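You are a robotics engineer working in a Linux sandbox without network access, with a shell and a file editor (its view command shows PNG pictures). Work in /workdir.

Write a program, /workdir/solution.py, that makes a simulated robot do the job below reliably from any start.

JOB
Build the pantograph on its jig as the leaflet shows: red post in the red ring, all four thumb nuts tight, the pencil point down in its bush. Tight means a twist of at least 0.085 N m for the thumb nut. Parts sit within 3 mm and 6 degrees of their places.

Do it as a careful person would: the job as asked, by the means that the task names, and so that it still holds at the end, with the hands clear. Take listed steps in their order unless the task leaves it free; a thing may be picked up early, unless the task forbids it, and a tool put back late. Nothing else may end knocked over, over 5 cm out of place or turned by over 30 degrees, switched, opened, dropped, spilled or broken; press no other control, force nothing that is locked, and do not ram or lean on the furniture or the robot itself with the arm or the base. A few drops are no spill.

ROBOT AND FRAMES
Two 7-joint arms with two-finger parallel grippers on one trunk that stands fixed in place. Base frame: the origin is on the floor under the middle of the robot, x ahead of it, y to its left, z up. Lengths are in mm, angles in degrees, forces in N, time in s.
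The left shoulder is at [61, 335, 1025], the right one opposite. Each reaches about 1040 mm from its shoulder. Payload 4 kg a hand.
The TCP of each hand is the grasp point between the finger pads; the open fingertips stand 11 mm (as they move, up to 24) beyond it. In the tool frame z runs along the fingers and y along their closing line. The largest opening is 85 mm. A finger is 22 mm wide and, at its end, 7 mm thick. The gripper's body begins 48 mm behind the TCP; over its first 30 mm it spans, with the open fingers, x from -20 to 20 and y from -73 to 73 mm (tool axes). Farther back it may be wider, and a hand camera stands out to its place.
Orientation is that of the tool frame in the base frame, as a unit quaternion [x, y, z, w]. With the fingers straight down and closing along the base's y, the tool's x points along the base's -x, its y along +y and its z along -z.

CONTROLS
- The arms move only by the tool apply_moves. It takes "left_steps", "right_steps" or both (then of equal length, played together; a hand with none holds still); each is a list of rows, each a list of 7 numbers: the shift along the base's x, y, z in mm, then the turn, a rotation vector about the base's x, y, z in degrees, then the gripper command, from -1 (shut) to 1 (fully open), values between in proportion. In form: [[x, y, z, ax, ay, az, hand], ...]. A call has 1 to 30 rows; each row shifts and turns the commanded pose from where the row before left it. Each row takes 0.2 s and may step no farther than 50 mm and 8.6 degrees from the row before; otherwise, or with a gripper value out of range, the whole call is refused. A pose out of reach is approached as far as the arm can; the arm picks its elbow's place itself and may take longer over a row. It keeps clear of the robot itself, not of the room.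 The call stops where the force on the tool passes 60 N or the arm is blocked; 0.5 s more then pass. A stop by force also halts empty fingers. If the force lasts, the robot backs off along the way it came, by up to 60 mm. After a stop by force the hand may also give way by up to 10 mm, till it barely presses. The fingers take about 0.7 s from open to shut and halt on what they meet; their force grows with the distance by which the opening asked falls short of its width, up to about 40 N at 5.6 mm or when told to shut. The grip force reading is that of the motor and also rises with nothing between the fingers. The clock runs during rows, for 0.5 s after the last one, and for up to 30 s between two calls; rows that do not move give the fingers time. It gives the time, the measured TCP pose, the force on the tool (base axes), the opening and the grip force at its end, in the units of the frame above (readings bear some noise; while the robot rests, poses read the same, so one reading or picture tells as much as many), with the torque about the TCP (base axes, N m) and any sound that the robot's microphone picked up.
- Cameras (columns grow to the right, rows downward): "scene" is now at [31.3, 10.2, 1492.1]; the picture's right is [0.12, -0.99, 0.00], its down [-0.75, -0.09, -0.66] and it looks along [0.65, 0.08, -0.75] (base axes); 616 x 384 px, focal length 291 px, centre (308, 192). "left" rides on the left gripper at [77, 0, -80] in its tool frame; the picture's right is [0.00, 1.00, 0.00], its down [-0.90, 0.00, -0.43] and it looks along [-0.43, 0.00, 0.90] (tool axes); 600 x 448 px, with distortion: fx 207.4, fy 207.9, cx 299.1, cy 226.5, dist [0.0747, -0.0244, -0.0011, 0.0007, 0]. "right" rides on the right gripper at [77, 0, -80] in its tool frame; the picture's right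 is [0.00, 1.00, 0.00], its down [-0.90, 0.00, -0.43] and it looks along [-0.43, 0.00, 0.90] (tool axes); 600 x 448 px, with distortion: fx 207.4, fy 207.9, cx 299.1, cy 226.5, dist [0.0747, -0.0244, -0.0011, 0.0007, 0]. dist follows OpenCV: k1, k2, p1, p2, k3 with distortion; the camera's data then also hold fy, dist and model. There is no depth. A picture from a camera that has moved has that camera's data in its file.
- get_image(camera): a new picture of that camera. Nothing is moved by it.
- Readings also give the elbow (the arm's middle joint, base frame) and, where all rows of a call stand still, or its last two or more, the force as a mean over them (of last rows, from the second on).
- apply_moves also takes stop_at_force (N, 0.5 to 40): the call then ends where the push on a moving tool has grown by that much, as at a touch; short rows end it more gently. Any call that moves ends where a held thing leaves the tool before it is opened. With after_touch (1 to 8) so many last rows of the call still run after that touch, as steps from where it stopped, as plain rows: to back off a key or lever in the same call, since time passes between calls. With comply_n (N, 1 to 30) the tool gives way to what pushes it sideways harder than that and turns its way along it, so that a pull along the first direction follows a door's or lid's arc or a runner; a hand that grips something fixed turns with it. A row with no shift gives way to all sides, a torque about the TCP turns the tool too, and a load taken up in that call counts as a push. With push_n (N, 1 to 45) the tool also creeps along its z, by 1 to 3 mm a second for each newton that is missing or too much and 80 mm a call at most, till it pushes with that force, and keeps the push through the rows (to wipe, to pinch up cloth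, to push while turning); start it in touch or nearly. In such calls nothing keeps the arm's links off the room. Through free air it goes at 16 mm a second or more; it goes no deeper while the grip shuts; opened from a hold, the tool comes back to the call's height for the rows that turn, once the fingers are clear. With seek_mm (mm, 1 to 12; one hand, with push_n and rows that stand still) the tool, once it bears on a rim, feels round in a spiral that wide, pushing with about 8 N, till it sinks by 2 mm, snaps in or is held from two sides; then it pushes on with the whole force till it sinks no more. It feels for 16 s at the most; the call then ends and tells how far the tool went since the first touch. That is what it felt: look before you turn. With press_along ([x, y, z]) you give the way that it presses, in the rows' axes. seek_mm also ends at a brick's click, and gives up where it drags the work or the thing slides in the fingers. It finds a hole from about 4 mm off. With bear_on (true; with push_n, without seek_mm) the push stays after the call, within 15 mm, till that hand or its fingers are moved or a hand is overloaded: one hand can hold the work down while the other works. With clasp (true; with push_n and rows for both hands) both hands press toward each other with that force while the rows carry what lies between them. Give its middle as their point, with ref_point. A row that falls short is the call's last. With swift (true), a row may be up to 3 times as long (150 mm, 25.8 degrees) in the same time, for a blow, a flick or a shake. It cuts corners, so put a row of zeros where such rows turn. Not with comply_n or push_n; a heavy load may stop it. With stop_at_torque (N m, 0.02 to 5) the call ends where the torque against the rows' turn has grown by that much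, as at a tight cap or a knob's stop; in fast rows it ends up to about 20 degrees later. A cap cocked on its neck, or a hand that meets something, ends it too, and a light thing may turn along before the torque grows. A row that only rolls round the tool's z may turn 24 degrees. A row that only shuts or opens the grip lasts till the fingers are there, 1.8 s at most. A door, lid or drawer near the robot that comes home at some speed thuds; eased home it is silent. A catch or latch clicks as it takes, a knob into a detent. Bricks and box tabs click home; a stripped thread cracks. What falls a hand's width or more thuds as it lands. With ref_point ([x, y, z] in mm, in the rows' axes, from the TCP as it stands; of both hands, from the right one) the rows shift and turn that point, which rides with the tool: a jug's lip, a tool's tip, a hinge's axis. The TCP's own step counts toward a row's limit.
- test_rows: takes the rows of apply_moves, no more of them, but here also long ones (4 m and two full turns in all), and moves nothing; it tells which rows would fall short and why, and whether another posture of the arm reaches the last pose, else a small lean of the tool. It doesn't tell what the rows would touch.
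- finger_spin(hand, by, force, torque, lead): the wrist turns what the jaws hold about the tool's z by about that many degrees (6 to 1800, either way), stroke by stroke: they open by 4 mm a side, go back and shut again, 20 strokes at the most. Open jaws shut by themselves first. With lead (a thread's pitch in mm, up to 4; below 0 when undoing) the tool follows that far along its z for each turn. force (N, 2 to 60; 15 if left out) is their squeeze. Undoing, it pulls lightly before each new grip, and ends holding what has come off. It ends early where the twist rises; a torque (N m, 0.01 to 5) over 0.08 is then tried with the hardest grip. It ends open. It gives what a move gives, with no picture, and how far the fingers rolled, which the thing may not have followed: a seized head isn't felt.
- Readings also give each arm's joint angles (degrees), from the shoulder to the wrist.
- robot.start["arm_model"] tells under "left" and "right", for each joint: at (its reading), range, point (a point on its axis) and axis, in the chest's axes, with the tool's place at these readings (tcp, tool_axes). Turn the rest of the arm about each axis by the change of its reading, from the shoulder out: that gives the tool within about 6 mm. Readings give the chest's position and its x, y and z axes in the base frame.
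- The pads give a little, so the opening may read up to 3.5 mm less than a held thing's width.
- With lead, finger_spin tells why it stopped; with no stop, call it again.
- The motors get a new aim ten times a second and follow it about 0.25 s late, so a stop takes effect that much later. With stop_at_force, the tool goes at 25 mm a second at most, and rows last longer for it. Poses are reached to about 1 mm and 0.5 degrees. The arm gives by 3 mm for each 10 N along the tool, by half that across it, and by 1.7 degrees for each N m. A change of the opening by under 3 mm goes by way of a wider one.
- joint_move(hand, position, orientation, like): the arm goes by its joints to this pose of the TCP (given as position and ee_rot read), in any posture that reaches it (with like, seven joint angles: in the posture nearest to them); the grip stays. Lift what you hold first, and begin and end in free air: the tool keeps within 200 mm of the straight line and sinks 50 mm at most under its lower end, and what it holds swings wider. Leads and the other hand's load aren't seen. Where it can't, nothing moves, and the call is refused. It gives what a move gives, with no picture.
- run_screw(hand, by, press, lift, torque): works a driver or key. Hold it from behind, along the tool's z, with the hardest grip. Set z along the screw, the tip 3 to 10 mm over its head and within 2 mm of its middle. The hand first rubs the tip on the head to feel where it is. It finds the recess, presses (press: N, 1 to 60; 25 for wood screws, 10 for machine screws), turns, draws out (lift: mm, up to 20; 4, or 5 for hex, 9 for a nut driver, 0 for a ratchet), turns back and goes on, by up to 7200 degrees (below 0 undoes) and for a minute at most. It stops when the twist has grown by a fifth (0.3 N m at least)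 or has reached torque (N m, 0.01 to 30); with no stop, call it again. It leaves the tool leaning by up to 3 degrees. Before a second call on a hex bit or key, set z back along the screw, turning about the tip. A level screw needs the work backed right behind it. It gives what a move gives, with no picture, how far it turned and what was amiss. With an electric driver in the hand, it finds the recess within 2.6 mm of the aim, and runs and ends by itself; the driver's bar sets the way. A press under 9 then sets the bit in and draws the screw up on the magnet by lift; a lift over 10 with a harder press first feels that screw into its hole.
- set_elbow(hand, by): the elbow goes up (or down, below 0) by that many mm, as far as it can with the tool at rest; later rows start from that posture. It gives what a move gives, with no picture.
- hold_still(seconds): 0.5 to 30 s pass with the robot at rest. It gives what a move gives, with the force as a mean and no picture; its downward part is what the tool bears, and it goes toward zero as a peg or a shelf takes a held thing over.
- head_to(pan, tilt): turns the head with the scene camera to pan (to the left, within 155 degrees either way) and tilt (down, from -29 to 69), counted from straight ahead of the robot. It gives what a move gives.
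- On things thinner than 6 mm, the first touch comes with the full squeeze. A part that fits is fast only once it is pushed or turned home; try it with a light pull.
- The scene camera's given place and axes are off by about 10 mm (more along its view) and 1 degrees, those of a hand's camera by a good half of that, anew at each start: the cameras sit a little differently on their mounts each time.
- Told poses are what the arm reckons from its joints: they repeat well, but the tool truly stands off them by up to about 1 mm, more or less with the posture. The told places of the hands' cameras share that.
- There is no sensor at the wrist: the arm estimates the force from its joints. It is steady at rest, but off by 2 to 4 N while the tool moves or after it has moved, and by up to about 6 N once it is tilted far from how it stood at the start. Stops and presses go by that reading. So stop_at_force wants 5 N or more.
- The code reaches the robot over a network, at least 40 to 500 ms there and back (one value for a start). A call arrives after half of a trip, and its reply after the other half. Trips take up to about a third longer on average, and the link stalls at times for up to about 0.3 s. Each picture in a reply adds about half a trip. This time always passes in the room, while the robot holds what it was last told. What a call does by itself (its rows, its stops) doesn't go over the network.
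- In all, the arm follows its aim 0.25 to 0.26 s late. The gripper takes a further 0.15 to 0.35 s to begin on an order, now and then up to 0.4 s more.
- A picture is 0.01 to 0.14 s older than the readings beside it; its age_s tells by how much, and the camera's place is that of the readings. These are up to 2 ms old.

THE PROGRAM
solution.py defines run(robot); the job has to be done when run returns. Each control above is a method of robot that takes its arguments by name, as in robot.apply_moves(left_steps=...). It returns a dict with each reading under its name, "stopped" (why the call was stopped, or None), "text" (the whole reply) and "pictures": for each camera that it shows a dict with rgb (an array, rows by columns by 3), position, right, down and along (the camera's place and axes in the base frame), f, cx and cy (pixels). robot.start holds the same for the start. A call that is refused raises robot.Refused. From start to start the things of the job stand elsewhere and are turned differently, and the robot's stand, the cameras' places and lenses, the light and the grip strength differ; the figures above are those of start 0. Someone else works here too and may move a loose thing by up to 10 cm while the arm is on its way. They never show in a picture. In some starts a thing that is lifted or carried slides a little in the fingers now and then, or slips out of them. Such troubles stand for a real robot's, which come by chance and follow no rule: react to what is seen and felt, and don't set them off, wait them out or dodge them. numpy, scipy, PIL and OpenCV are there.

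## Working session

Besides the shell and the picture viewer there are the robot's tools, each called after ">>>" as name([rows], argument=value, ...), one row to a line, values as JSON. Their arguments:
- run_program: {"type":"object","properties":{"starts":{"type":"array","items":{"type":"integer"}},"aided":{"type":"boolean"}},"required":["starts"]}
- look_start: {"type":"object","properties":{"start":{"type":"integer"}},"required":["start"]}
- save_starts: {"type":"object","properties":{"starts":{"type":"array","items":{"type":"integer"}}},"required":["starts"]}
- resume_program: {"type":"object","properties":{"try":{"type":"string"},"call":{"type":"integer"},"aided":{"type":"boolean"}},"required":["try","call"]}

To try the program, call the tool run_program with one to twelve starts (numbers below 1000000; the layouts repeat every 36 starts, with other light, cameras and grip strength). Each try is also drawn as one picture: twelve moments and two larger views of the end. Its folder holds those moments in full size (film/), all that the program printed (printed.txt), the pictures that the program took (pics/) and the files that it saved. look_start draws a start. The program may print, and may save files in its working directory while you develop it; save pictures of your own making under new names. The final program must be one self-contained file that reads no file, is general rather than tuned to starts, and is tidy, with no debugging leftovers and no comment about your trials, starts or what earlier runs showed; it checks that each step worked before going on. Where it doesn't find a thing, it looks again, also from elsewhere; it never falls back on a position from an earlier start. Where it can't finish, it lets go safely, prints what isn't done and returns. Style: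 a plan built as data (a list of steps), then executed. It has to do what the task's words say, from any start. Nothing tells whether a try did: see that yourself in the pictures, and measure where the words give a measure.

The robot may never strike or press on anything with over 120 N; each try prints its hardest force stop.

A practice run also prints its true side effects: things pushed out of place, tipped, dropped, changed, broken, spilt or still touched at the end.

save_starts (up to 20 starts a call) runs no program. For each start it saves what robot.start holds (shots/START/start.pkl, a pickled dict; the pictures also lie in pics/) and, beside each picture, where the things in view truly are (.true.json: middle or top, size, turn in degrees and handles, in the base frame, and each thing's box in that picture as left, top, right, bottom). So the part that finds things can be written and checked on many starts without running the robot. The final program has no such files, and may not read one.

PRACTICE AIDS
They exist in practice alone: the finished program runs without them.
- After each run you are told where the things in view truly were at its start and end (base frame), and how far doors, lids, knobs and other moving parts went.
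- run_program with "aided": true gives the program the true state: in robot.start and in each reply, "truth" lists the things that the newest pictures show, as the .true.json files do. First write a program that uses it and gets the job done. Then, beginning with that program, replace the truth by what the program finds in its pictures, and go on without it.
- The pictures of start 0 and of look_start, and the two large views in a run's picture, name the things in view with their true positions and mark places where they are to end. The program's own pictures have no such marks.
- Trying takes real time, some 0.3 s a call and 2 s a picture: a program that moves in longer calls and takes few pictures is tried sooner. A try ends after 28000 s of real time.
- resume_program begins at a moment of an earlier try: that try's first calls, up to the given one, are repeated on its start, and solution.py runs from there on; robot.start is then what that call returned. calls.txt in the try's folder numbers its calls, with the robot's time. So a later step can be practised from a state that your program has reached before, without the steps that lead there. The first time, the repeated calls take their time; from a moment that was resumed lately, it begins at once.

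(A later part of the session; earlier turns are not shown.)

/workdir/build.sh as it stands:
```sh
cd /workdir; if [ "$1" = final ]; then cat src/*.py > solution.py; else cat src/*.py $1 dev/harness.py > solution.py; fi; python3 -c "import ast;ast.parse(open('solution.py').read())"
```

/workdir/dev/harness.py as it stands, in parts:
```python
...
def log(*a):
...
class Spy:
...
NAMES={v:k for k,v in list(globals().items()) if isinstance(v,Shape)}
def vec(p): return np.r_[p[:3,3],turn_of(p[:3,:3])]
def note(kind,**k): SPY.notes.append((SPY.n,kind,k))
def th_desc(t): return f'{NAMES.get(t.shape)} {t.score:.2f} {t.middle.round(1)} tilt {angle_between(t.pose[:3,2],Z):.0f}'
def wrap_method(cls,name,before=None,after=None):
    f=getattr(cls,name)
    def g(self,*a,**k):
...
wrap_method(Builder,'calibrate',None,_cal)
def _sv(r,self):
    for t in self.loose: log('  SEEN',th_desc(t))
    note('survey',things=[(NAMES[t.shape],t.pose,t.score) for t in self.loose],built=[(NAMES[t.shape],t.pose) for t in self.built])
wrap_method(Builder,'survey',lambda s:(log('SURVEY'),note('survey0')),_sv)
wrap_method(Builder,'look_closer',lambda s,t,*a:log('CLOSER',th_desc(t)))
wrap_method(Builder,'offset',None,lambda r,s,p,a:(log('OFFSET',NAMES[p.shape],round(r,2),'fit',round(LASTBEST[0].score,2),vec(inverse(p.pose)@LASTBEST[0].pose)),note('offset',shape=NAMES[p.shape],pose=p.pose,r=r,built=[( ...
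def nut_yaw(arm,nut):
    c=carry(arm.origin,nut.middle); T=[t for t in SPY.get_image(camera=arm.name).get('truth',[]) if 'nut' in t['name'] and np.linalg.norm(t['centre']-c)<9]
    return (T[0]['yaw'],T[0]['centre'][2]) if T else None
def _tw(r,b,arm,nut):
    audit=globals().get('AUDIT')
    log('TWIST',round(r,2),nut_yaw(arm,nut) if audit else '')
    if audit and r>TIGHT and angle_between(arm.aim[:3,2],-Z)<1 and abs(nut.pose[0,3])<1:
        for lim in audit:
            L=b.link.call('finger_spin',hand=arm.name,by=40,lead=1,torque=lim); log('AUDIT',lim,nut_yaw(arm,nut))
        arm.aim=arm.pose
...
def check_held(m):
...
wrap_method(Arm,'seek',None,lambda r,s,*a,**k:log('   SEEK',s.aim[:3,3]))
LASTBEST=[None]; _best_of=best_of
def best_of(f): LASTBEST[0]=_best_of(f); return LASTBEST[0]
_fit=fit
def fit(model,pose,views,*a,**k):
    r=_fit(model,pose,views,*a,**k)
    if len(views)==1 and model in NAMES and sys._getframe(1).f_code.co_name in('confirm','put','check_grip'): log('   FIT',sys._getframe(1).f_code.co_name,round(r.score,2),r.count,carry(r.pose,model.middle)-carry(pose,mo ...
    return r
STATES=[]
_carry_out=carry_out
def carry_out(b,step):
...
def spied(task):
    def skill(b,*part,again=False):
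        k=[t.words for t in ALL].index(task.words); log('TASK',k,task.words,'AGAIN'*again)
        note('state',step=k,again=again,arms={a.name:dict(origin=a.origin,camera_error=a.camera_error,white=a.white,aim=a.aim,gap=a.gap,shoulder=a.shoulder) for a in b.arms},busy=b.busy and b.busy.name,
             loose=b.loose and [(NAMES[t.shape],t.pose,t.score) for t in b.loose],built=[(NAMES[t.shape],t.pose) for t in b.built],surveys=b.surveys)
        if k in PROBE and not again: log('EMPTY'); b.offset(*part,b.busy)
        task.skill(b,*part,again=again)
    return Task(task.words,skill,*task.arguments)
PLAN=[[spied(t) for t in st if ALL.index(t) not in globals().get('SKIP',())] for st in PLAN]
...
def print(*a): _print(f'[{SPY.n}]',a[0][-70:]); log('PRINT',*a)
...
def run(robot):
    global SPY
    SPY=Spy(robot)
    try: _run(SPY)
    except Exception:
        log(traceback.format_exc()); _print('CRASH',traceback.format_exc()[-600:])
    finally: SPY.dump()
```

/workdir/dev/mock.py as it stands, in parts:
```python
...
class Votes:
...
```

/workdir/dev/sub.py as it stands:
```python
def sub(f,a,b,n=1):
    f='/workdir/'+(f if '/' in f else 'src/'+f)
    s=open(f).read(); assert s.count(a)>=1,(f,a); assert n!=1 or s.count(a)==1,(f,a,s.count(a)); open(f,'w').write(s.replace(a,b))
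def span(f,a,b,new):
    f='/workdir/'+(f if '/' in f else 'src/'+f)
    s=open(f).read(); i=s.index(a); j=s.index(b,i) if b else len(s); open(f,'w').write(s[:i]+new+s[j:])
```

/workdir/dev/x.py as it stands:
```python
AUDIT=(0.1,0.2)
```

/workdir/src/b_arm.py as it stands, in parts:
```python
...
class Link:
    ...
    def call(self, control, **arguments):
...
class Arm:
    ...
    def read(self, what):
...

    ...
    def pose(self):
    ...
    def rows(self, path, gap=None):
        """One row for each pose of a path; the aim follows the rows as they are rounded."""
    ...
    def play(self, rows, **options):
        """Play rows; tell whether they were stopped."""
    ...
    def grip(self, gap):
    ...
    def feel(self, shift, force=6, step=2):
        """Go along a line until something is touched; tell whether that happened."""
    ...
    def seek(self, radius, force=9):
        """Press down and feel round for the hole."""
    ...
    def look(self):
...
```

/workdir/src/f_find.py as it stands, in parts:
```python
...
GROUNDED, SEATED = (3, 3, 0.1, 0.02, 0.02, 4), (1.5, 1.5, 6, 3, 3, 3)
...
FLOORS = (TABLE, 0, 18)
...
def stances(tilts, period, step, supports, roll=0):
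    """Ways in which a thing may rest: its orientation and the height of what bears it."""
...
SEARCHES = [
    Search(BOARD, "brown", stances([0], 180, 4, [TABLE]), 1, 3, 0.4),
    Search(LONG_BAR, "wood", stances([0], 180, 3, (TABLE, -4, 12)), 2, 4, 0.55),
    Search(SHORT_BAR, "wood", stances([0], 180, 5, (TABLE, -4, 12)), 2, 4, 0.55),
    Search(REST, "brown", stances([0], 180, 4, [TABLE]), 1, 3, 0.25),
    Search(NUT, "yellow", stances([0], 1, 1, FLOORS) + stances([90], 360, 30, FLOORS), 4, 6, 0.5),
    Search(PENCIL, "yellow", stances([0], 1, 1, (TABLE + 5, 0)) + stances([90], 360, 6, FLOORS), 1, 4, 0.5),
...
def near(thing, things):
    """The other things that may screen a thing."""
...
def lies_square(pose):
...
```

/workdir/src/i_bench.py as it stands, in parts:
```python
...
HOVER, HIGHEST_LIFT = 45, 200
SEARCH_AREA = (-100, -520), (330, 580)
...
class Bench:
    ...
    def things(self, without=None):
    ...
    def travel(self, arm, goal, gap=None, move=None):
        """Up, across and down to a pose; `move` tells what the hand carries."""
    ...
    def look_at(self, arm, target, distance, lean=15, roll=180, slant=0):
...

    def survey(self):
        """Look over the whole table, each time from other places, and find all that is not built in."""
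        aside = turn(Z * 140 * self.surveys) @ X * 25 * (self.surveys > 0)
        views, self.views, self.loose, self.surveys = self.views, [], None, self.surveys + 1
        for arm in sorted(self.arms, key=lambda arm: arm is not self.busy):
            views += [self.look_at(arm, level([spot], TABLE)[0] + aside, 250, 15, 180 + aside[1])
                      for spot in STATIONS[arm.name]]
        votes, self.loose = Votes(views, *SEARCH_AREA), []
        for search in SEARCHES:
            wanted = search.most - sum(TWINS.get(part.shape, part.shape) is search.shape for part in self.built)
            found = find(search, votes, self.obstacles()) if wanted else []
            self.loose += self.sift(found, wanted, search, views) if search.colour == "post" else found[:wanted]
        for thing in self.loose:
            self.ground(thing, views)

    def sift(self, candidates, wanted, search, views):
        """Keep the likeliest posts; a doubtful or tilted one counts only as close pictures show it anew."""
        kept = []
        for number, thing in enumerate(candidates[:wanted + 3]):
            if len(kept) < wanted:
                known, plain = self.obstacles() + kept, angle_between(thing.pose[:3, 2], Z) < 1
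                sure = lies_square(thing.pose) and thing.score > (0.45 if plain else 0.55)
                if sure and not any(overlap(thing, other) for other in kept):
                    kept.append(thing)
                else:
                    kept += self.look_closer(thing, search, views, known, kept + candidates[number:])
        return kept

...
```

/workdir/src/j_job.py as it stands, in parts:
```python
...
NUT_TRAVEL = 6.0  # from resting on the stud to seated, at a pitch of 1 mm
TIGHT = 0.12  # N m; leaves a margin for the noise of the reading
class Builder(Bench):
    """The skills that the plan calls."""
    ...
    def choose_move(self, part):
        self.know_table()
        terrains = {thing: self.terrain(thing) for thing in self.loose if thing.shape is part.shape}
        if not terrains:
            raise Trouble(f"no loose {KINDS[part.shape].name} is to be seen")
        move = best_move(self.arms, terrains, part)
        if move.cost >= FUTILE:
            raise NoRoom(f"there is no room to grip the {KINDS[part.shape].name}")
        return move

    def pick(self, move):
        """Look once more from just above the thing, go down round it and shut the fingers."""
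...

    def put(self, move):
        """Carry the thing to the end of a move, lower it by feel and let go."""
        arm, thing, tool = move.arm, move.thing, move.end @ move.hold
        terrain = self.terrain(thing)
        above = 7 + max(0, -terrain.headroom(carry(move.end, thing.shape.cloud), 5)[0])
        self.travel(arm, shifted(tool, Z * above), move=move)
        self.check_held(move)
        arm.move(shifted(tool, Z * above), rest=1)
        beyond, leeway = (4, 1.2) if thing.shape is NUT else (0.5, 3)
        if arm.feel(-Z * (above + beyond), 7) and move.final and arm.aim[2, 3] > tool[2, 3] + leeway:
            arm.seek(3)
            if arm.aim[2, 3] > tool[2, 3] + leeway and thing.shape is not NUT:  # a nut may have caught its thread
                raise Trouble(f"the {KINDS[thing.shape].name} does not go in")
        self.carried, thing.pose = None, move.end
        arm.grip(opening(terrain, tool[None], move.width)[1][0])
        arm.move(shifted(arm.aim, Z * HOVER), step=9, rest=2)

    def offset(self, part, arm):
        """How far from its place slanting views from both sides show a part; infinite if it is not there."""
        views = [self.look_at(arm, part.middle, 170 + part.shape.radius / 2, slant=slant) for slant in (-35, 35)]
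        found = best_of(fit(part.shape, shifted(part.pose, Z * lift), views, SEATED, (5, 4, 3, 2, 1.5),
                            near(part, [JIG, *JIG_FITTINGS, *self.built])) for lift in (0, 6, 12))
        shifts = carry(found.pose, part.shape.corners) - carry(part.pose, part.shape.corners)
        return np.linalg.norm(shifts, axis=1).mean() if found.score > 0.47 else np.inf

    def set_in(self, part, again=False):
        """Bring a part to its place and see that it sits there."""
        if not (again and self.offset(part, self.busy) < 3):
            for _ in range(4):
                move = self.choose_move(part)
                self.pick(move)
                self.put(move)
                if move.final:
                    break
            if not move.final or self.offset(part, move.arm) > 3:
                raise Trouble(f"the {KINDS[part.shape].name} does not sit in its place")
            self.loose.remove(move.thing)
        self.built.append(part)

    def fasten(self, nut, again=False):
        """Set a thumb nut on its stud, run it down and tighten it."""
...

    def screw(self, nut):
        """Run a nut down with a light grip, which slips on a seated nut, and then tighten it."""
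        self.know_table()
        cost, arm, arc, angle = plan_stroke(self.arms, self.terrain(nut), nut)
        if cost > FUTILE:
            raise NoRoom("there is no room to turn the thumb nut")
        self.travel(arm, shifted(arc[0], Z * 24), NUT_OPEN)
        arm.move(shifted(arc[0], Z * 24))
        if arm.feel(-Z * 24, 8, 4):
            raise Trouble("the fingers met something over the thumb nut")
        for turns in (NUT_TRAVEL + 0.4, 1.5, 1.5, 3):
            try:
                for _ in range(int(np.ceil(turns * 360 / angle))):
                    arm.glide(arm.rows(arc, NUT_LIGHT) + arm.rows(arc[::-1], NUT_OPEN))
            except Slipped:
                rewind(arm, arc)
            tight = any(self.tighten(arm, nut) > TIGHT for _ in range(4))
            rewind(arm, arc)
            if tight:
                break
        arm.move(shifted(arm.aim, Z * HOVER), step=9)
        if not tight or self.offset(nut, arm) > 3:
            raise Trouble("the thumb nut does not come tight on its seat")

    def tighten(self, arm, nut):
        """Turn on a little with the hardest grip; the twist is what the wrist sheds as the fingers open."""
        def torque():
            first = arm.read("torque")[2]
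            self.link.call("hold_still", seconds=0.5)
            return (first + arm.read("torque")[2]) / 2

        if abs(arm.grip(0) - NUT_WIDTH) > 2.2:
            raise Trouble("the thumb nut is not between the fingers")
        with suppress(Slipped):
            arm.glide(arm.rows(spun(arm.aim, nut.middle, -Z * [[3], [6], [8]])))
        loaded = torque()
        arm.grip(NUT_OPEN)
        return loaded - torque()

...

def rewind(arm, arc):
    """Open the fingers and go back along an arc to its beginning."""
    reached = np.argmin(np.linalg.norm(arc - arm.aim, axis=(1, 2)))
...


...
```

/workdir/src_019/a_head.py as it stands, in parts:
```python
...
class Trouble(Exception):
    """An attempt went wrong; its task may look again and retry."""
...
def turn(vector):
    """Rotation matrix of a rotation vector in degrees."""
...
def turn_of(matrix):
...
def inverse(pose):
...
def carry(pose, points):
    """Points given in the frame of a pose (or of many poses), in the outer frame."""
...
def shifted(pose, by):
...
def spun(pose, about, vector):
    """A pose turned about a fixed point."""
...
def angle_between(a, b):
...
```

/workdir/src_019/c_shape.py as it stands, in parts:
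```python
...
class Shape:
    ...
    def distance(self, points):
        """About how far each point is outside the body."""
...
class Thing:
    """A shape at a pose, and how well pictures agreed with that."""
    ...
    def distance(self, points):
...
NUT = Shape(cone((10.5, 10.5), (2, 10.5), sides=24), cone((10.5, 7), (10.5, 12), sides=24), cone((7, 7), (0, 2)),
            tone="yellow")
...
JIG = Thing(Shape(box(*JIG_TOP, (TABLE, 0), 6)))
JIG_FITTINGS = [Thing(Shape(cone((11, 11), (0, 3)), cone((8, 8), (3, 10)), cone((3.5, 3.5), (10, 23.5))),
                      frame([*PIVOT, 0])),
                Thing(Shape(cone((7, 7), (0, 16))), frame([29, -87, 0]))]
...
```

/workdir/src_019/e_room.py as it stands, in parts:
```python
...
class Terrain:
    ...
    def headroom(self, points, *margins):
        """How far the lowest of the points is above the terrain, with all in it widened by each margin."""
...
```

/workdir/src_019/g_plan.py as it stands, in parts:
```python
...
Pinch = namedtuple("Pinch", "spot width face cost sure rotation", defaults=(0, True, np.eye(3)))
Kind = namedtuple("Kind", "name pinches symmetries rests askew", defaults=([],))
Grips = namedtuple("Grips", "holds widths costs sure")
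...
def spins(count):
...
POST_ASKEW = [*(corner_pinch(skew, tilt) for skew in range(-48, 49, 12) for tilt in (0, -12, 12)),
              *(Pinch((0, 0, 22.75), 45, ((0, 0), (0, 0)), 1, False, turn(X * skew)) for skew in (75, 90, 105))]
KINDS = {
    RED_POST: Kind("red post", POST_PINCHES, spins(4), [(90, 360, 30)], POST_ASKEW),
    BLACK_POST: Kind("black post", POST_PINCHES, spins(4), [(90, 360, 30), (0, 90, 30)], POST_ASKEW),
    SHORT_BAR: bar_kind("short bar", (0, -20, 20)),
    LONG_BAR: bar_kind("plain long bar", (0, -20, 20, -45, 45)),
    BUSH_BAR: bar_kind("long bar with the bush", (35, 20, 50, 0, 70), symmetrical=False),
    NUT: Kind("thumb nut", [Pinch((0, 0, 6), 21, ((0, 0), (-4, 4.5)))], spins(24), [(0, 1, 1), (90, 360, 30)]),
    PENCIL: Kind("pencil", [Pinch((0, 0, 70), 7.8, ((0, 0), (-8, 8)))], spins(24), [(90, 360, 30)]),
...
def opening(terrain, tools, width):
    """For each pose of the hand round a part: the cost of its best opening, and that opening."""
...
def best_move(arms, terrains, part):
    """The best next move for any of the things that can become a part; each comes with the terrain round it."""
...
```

```bash
cd /workdir; cp -r src src_020; cat > /tmp/e.py <<'E'
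exec(open('dev/sub.py').read())
J='j_job.py'
sub(J,'''        terrains = {thing: self.terrain(thing) for thing in self.loose if thing.shape is part.shape}
        if not terrains:
            raise Trouble(f"no loose {KINDS[part.shape].name} is to be seen")
        move = best_move(self.arms, terrains, part)
''','''        things = [thing for thing in self.loose if thing.shape is part.shape]
        in_the_way = [thing for thing in things if part.distance(thing.cloud).min() < 8]
        if not things:
            raise Trouble(f"no loose {KINDS[part.shape].name} is to be seen")
        move = best_move(self.arms, {thing: self.terrain(thing) for thing in in_the_way or things}, part)
''')
span(J,'    def put(self, move):','    def screw(self, nut):','''    def put(self, move):
        """Carry the thing to the end of a move, lower it by feel and let go."""
        arm, thing, tool = move.arm, move.thing, move.end @ move.hold
        terrain = self.terrain(thing)
        depth = max(0, -terrain.headroom(carry(move.end, thing.shape.cloud), 5)[0])
        self.travel(arm, shifted(tool, Z * (depth + 7)), move=move)
        self.check_held(move)
        arm.move(shifted(tool, Z * (depth + 7)), rest=1)
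        arm.feel(-Z * (depth + 7 + (4 if thing.shape is NUT else 0.5)), 7)
        if move.final:
            self.work_in(arm, KINDS[thing.shape], tool[2, 3], depth)
        self.carried, thing.pose = None, move.end
        arm.grip(opening(terrain, tool[None], move.width)[1][0])
        arm.move(shifted(arm.aim, Z * HOVER), step=9, rest=2)

    @staticmethod
    def work_in(arm, kind, height, depth):
        """If the hand has stopped short of a height, feel round till the part goes in; it has a depth to sink."""
        if arm.pose[2, 3] > height + depth + 3:
            raise Trouble(f"something is in the way of the {kind.name}")
        if arm.pose[2, 3] > height + kind.leeway:
            arm.seek(3)
        if arm.pose[2, 3] > height + 3.5:
            raise Trouble(f"the {kind.name} does not go in")

    def inspect(self, part):
        """The part as slanting views from both sides show it in or over its place; None if it is not there."""
        def rise(found):
            return found.pose[2, 3] - part.pose[2, 3]

        views = [self.look_at(self.busy, part.middle, 170 + part.shape.radius / 2, slant=slant) for slant in (-35, 35)]
        screens = near(part, [JIG, *JIG_FITTINGS, *self.built])
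        best = max((fit(part.shape, shifted(part.pose, Z * lift), views, SEATED, (5, 4, 3, 2, 1.5), screens,
                        camera_slack=0.45) for lift in (0, 6, 12)), key=lambda found: found.score - abs(rise(found)) / 50)
        return Thing(part.shape, best.pose) if best.score > 0.5 and rise(best) > -4.5 else None

    def set_in(self, part, again=False):
        """Bring a part to its place and see that it sits there."""
        seen = self.inspect(part) if again else None
        if not sits(seen, part):
            self.bring(part, seen)
        self.built.append(part)

    def bring(self, part, stray):
        """Move a loose thing to a part's place, with new grips on the way if need be; a stray one is already near."""
        if stray:
            self.survey([stray])
        for _ in range(4):
            move = self.choose_move(part)
            self.pick(move)
            self.put(move)
            if move.final:
                break
        if not (move.final and sits(self.inspect(part), part)):
            raise Trouble(f"the {KINDS[part.shape].name} does not sit in its place")
        self.loose.remove(move.thing)

    def fasten(self, nut, again=False):
        """Set a thumb nut on its stud, run it down and tighten it."""
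        self.built = [part for part in self.built if part is not nut]
        resting, halfway = (Thing(NUT, shifted(nut.pose, Z * NUT_TRAVEL * share)) for share in (1, 0.5))
        seen = self.inspect(halfway) if again else None
        if not sits(seen, halfway, NUT_TRAVEL):
            self.bring(resting, seen)
        self.built.append(nut)
        self.screw(nut)

''')
sub(J,'''            tight = any(self.tighten(arm, nut) > TIGHT for _ in range(4))
            rewind(arm, arc)
            if tight:
''','''            tight = self.tighten(arm, nut, arc)
            if tight:
''')
sub(J,'if not tight or self.offset(nut, arm) > 3:','if not (tight and sits(self.inspect(nut), nut)):')
span(J,'    def tighten(self, arm, nut):','        def torque():','''    def tighten(self, arm, nut, arc):
        """Whether the nut comes to stand a good twist three times; the twist varies as the pads slide on its knurl."""
        stood = 0
        for angle in (32, 24, 16, 28, 20, 12):
            stood += self.twist(arm, nut, angle) > TIGHT
            rewind(arm, arc)
            if stood == 3:
                break
        return stood == 3

    def twist(self, arm, nut, angle):
        """Turn on with the hardest grip; the twist is what the wrist sheds as the fingers open."""
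''')
sub(J,'-Z * [[3], [6], [8]])))','-Z * np.arange(4, angle + 1, 4)[:, None])))')
sub(J,'''def rewind(arm, arc):''','''def sits(seen, part, within=3):
    return seen is not None and np.linalg.norm(seen.middle - part.middle) < within \\
        and np.linalg.norm(turn_of(seen.pose[:3, :3] @ part.pose[:3, :3].T)) < 5


def rewind(arm, arc):''')
G='g_plan.py'
sub(G,'Kind = namedtuple("Kind", "name pinches symmetries rests askew", defaults=([],))','''# A kind's leeway is how far above its goal the hand may come to rest although the part has gone in.
Kind = namedtuple("Kind", "name pinches symmetries rests leeway askew", defaults=(3, []))''')
sub(G,'[(90, 360, 30)], POST_ASKEW','[(90, 360, 30)], 1.2, POST_ASKEW')
sub(G,'(0, 90, 30)], POST_ASKEW','(0, 90, 30)], 1.2, POST_ASKEW')
sub(G,'spins(24), [(0, 1, 1), (90, 360, 30)]),','spins(24), [(0, 1, 1), (90, 360, 30)], 1.2),')
I='i_bench.py'
sub(I,'''    def survey(self):
        """Look over the whole table, each time from other places, and find all that is not built in."""''','''    def survey(self, known=()):
        """Look over the whole table, each time from other places, and find all that is not built in or known."""''')
sub(I,'votes, self.loose = Votes(views, *SEARCH_AREA), []','votes, self.loose = Votes(views, *SEARCH_AREA), list(known)')
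sub(I,'is search.shape for part in self.built)','is search.shape for part in self.things())')
sub(I,'''if wanted else []
            self.loose += self.sift(found, wanted, search, views) if search.colour == "post" else found[:wanted]
        for thing in self.loose:''','''if wanted else []
            self.loose += self.sift(found, wanted, search, views) if search.shape.radius < 50 else found[:wanted]
        for thing in self.loose[len(known):]:''')
sub(I,'Keep the likeliest posts;','Keep the likeliest small things;')
sub(I,'sure = lies_square(thing.pose) and thing.score > (0.45 if plain else 0.55)','sure = thing.score > (0.75 if not lies_square(thing.pose) else 0.45 if plain else 0.55)')
sub('f_find.py','stances([90], 360, 30, FLOORS), 4, 6, 0.5),','stances([90], 360, 30, FLOORS), 4, 40, 0.45),')
H='dev/harness.py'
span(H,"wrap_method(Builder,'offset'","def nut_yaw","""wrap_method(Builder,'inspect',None,lambda r,s,p:(log('OFFSET',NAMES[p.shape],bool(sits(r,p)),'fit',round(LASTFIT[0],2),r and vec(inverse(p.pose)@r.pose)),note('offset',shape=NAMES[p.shape],pose=p.pose,r=0 if sits(r,p) else 9,built=[(NAMES[t.shape],t.pose) for t in s.built])))
""")
span(H,"def _tw(","_held=","""def _tw(r,b,arm,nut,angle): log('TWIST',angle,round(r,2),nut_yaw(arm,nut) if globals().get('AUDIT') else '')
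wrap_method(Builder,'twist',lambda b,a,n,g:g==32 and globals().get('AUDIT') and log('BEFORE',nut_yaw(a,n)),_tw)
def _ti(r,b,arm,nut,arc):
    if r and angle_between(arm.aim[:3,2],-Z)<1 and abs(nut.pose[0,3])<1:
        for lim in globals().get('AUDIT',()):
            if lim: b.link.call('finger_spin',hand=arm.name,by=40,lead=1,torque=lim); log('AUDIT',lim,nut_yaw(arm,nut)); arm.aim=arm.pose
wrap_method(Builder,'tighten',None,_ti)
""")
span(H,"LASTBEST=[None]","_fit=fit","LASTFIT=[0]\n")
sub(H,"    r=_fit(model,pose,views,*a,**k)\n","    r=_fit(model,pose,views,*a,**k)\n    if k.get('camera_slack')==0.45: LASTFIT.append(r.score); LASTFIT[0]=max(LASTFIT[-3:])\n")
sub(H,"lambda s:(log('SURVEY'),note('survey0')),_sv)","lambda s,*a:(log('SURVEY',*[th_desc(t) for x in a for t in x]),note('survey0')),_sv)")
sub(H,"def _sv(r,self):","def _sv(r,self,*a):")
sub(H,"b.offset(*part,b.busy)","b.inspect(*part)")
sub(H,"LASTFIT=[0]\n","LASTFIT=[0]\n")
E
python3 /tmp/e.py; sed -i 's/LASTFIT.append(r.score); LASTFIT\[0\]=max(LASTFIT\[-3:\])/LASTFIT.append(r.score); LASTFIT[0]=max(LASTFIT[1:][-3:])/' dev/harness.py; bash build.sh dev/x.py; python3 -c "
exec(open('dev/off.py').read())
print({NAMES[s.shape]:round(s.shape.radius) for s in SEARCHES})"; cat dev/mock.py | head -60; awk 'length>120{print FILENAME": "FNR}' src/*.py
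```

```text
{'BOARD': 129, 'LONG_BAR': 110, 'SHORT_BAR': 60, 'REST': 99, 'NUT': 11, 'PENCIL': 43, 'BLACK_POST': 23}
__name__='x'
exec(open('/workdir/dev/t17.py').read())
class Mock:
    class Refused(Exception): pass
    def __init__(s,st,o):
        s.start=st; s.r=dict(st); s.t=0; s.n=0; s.o=o; s.b=None; s.pics=0; s.loaded=False
        s.aim={h:frame(st[h+'_position'],Rotation.from_quat(st[h+'_ee_rot']).as_matrix()) for h in('left','right')}
        s.A=arms_of(st); s.worst=0
    def reply(s,stopped=None):
        s.n+=1; s.t+=.8; s.r=dict(s.r,stopped=stopped,text=''); return s.r
    def apply_moves(s,**k):
        h='left' if 'left_steps' in k else 'right'; rows=k[h+'_steps']; assert 1<=len(rows)<=30; stopped=None
        for row in rows:
            P=s.aim[h]; roll=np.linalg.norm(row[:3])<.01 and np.linalg.norm(np.cross(unit(np.array(row[3:6])),P[:3,2]))<.02
            assert np.linalg.norm(row[:3])<=50 and np.linalg.norm(row[3:6])<=(24 if roll else 8.6),row
            Q=frame(P[:3,3]+row[:3],turn(row[3:6])@P[:3,:3]); s.t+=.2
            if 'stop_at_force' in k and row[6]==-1 and not s.b.held and Q[2,3]-tip_reach(0)<752.5: stopped='force'; break
            s.aim[h]=Q; st,be,ro,_=s.A[h].posture(Q); assert s.n<3 or abs(ro-s.A[h].posture(P)[2])<60,('roll jump',ro); s.worst=max(s.worst,s.A[h].strain(Q)*(s.n>3))
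        P=s.aim[h]; gap=(rows[-1][6]+1)/2*85; w=max(gap,s.b.held if gap<1 else 20.8 if gap<20 else 0)
        s.r=dict(s.r); s.r.update({h+'_position':P[:3,3],h+'_ee_rot':Rotation.from_matrix(P[:3,:3]).as_quat(),h+'_gripper_width':w,h+'_joint angles':[0]*6+[s.A[h].posture(P)[2]],h+'_torque':[0,0,.25*(gap<1)]})
        return s.reply(stopped)
    def hold_still(s,seconds): s.t+=seconds; return s.reply()
    def get_image(s,camera):
        C=s.aim[camera]@CAMERA; s.pics+=1; s.t+=.5
        return dict(pictures={camera:dict(s.start['pictures'][camera],position=C[:3,3],right=C[:3,0],down=C[:3,1],along=C[:3,2])})
def fit(model,pose,views,*a,**k): return Fit(pose,.9 - .01*pose[2,3]/100,100,np.eye(4))
def balance(*a): pass
class Votes:
    def __init__(s,*a): pass
_B=Builder
Arm.raise_elbow=lambda s:None
Arm.true_up=lambda s:None
class Builder(_B):
    def __init__(s,r): super().__init__(r); r.b=s; s.held=0
    def screw(s,n): s.held=20.8; super().screw(n)
    def look_closer(s,thing,*a):
        arm = s.arms[int(thing.middle[1] < 60)]
        [s.look_at(arm, thing.middle, 160, lean, roll) for lean, roll in ((20, 110), (35, 180), (20, 250))]
        return [thing]
    def route(s,arm,goal,points,terrain):
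        try: return super().route(arm,goal,points,terrain)
        except Trouble:
            print('   NOWAY',sys._getframe(2).f_code.co_name,vec(arm.aim)[:3],swing_twist(arm.aim[:3,:3]),np.array(arm.posture(arm.aim)),'->',goal[:3,3],swing_twist(goal[:3,:3]),np.array(arm.posture(goal)),[terrain.headroom(carry(p,points),2)[0] for p in (arm.aim,goal)]); raise
    def pick(s,m):
        if VERB: print('   ',NAMES[m.thing.shape],desc(m),round(s.link.robot.t))
        s.held=m.width; super().pick(m)
VERB=len(sys.argv)==2
for s in map(int,sys.argv[1:]):
    t0=time.time(); A,loose,o=layout(s); M=Mock(load(f'shots/{s}/start.pkl'),o)
    def find_jig(arm): arm.glide(arm.rows(arm.sweep([viewpoints(arm,np.array([640,50,753.]),340)[0]]))); return o
    def find(se,votes,known): return [t for t in loose if TWINS.get(t.shape,t.shape) is se.shape and not any(np.linalg.norm(t.middle-b.middle)<7 for b in M.b.built)]
    print('start',s,end=' '); run(M); print(f'   sim {M.t:.0f}s calls {M.n} pics {M.pics} strain {M.worst:.2f} cpu {time.time()-t0:.0f}',flush=True)
src/j_job.py: 95
```

```bash
cd /workdir; cat > /tmp/e.py <<'E'
exec(open('dev/sub.py').read())
J='j_job.py'
sub(J,'''        best = max((fit(part.shape, shifted(part.pose, Z * lift), views, SEATED, (5, 4, 3, 2, 1.5), screens,
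                        camera_slack=0.45) for lift in (0, 6, 12)), key=lambda found: found.score - abs(rise(found)) / 50)
''','''        fits = [fit(part.shape, shifted(part.pose, Z * lift), views, SEATED, (5, 4, 3, 2, 1.5), screens,
                    camera_slack=0.45) for lift in (0, 6, 12)]
        best = max(fits, key=lambda found: found.score - abs(rise(found)) / 50)
''')
H='dev/harness.py'
sub(H,"STATES=[]\n",'''FAULT=[None]; RNG=[None]
_put=Builder.put
def put(b,m):
    f,FAULT[0]=FAULT[0],None; rng=RNG[0]
    if f=='drop':
        def glide(rows):
            del m.arm.glide; k=int(rng.integers(2,len(rows)-1)); log('FAULT drop at row',k,'of',len(rows))
            m.arm.play(rows[:k]); m.arm.play([[0]*6+[min(1,(m.width+8)/42.5-1)]]); m.arm.look(); m.arm.glide(rows[k:])
        m.arm.glide=glide
    elif f=='off' and m.final:
        d=turn(Z*rng.uniform(0,360))@X; P=m.end; log('FAULT slide',d)
        m=m._replace(end=shifted(spun(P,carry(P,m.thing.shape.middle),np.cross(Z,d)*rng.uniform(3,9)*('BAR' not in NAMES[m.thing.shape])),d*rng.uniform(2,5)))
    elif f=='off': FAULT[0]=f
    _put(b,m)
Builder.put=put
''')
sub(H,"        task.skill(b,*part,again=again)\n","        if k and not again and RNG[0].random()<globals().get('FAULTS',0): FAULT[0]=RNG[0].choice(['drop','off'])\n        task.skill(b,*part,again=again)\n")
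sub(H,"    SPY=Spy(robot)\n","    SPY=Spy(robot); RNG[0]=np.random.default_rng(int(robot.start['pictures']['scene']['rgb'].sum()))\n")
E
python3 /tmp/e.py; printf 'AUDIT=(0,)\nFAULTS=0.3\nSKIP=(10,12)\n' > dev/x.py; bash build.sh dev/x.py; timeout 300 python3 dev/mock.py 0 2>&1 | tail -5 | cut -c1-200
```

```text
    NUT r0.1(w21  8> 8) 640
    NUT l0.4(w21 15>15) 772
    PENCIL r0.2(w8 15>15) 979
The pantograph is built.
   sim 1016s calls 366 pics 71 strain 1.14 cpu 49
```

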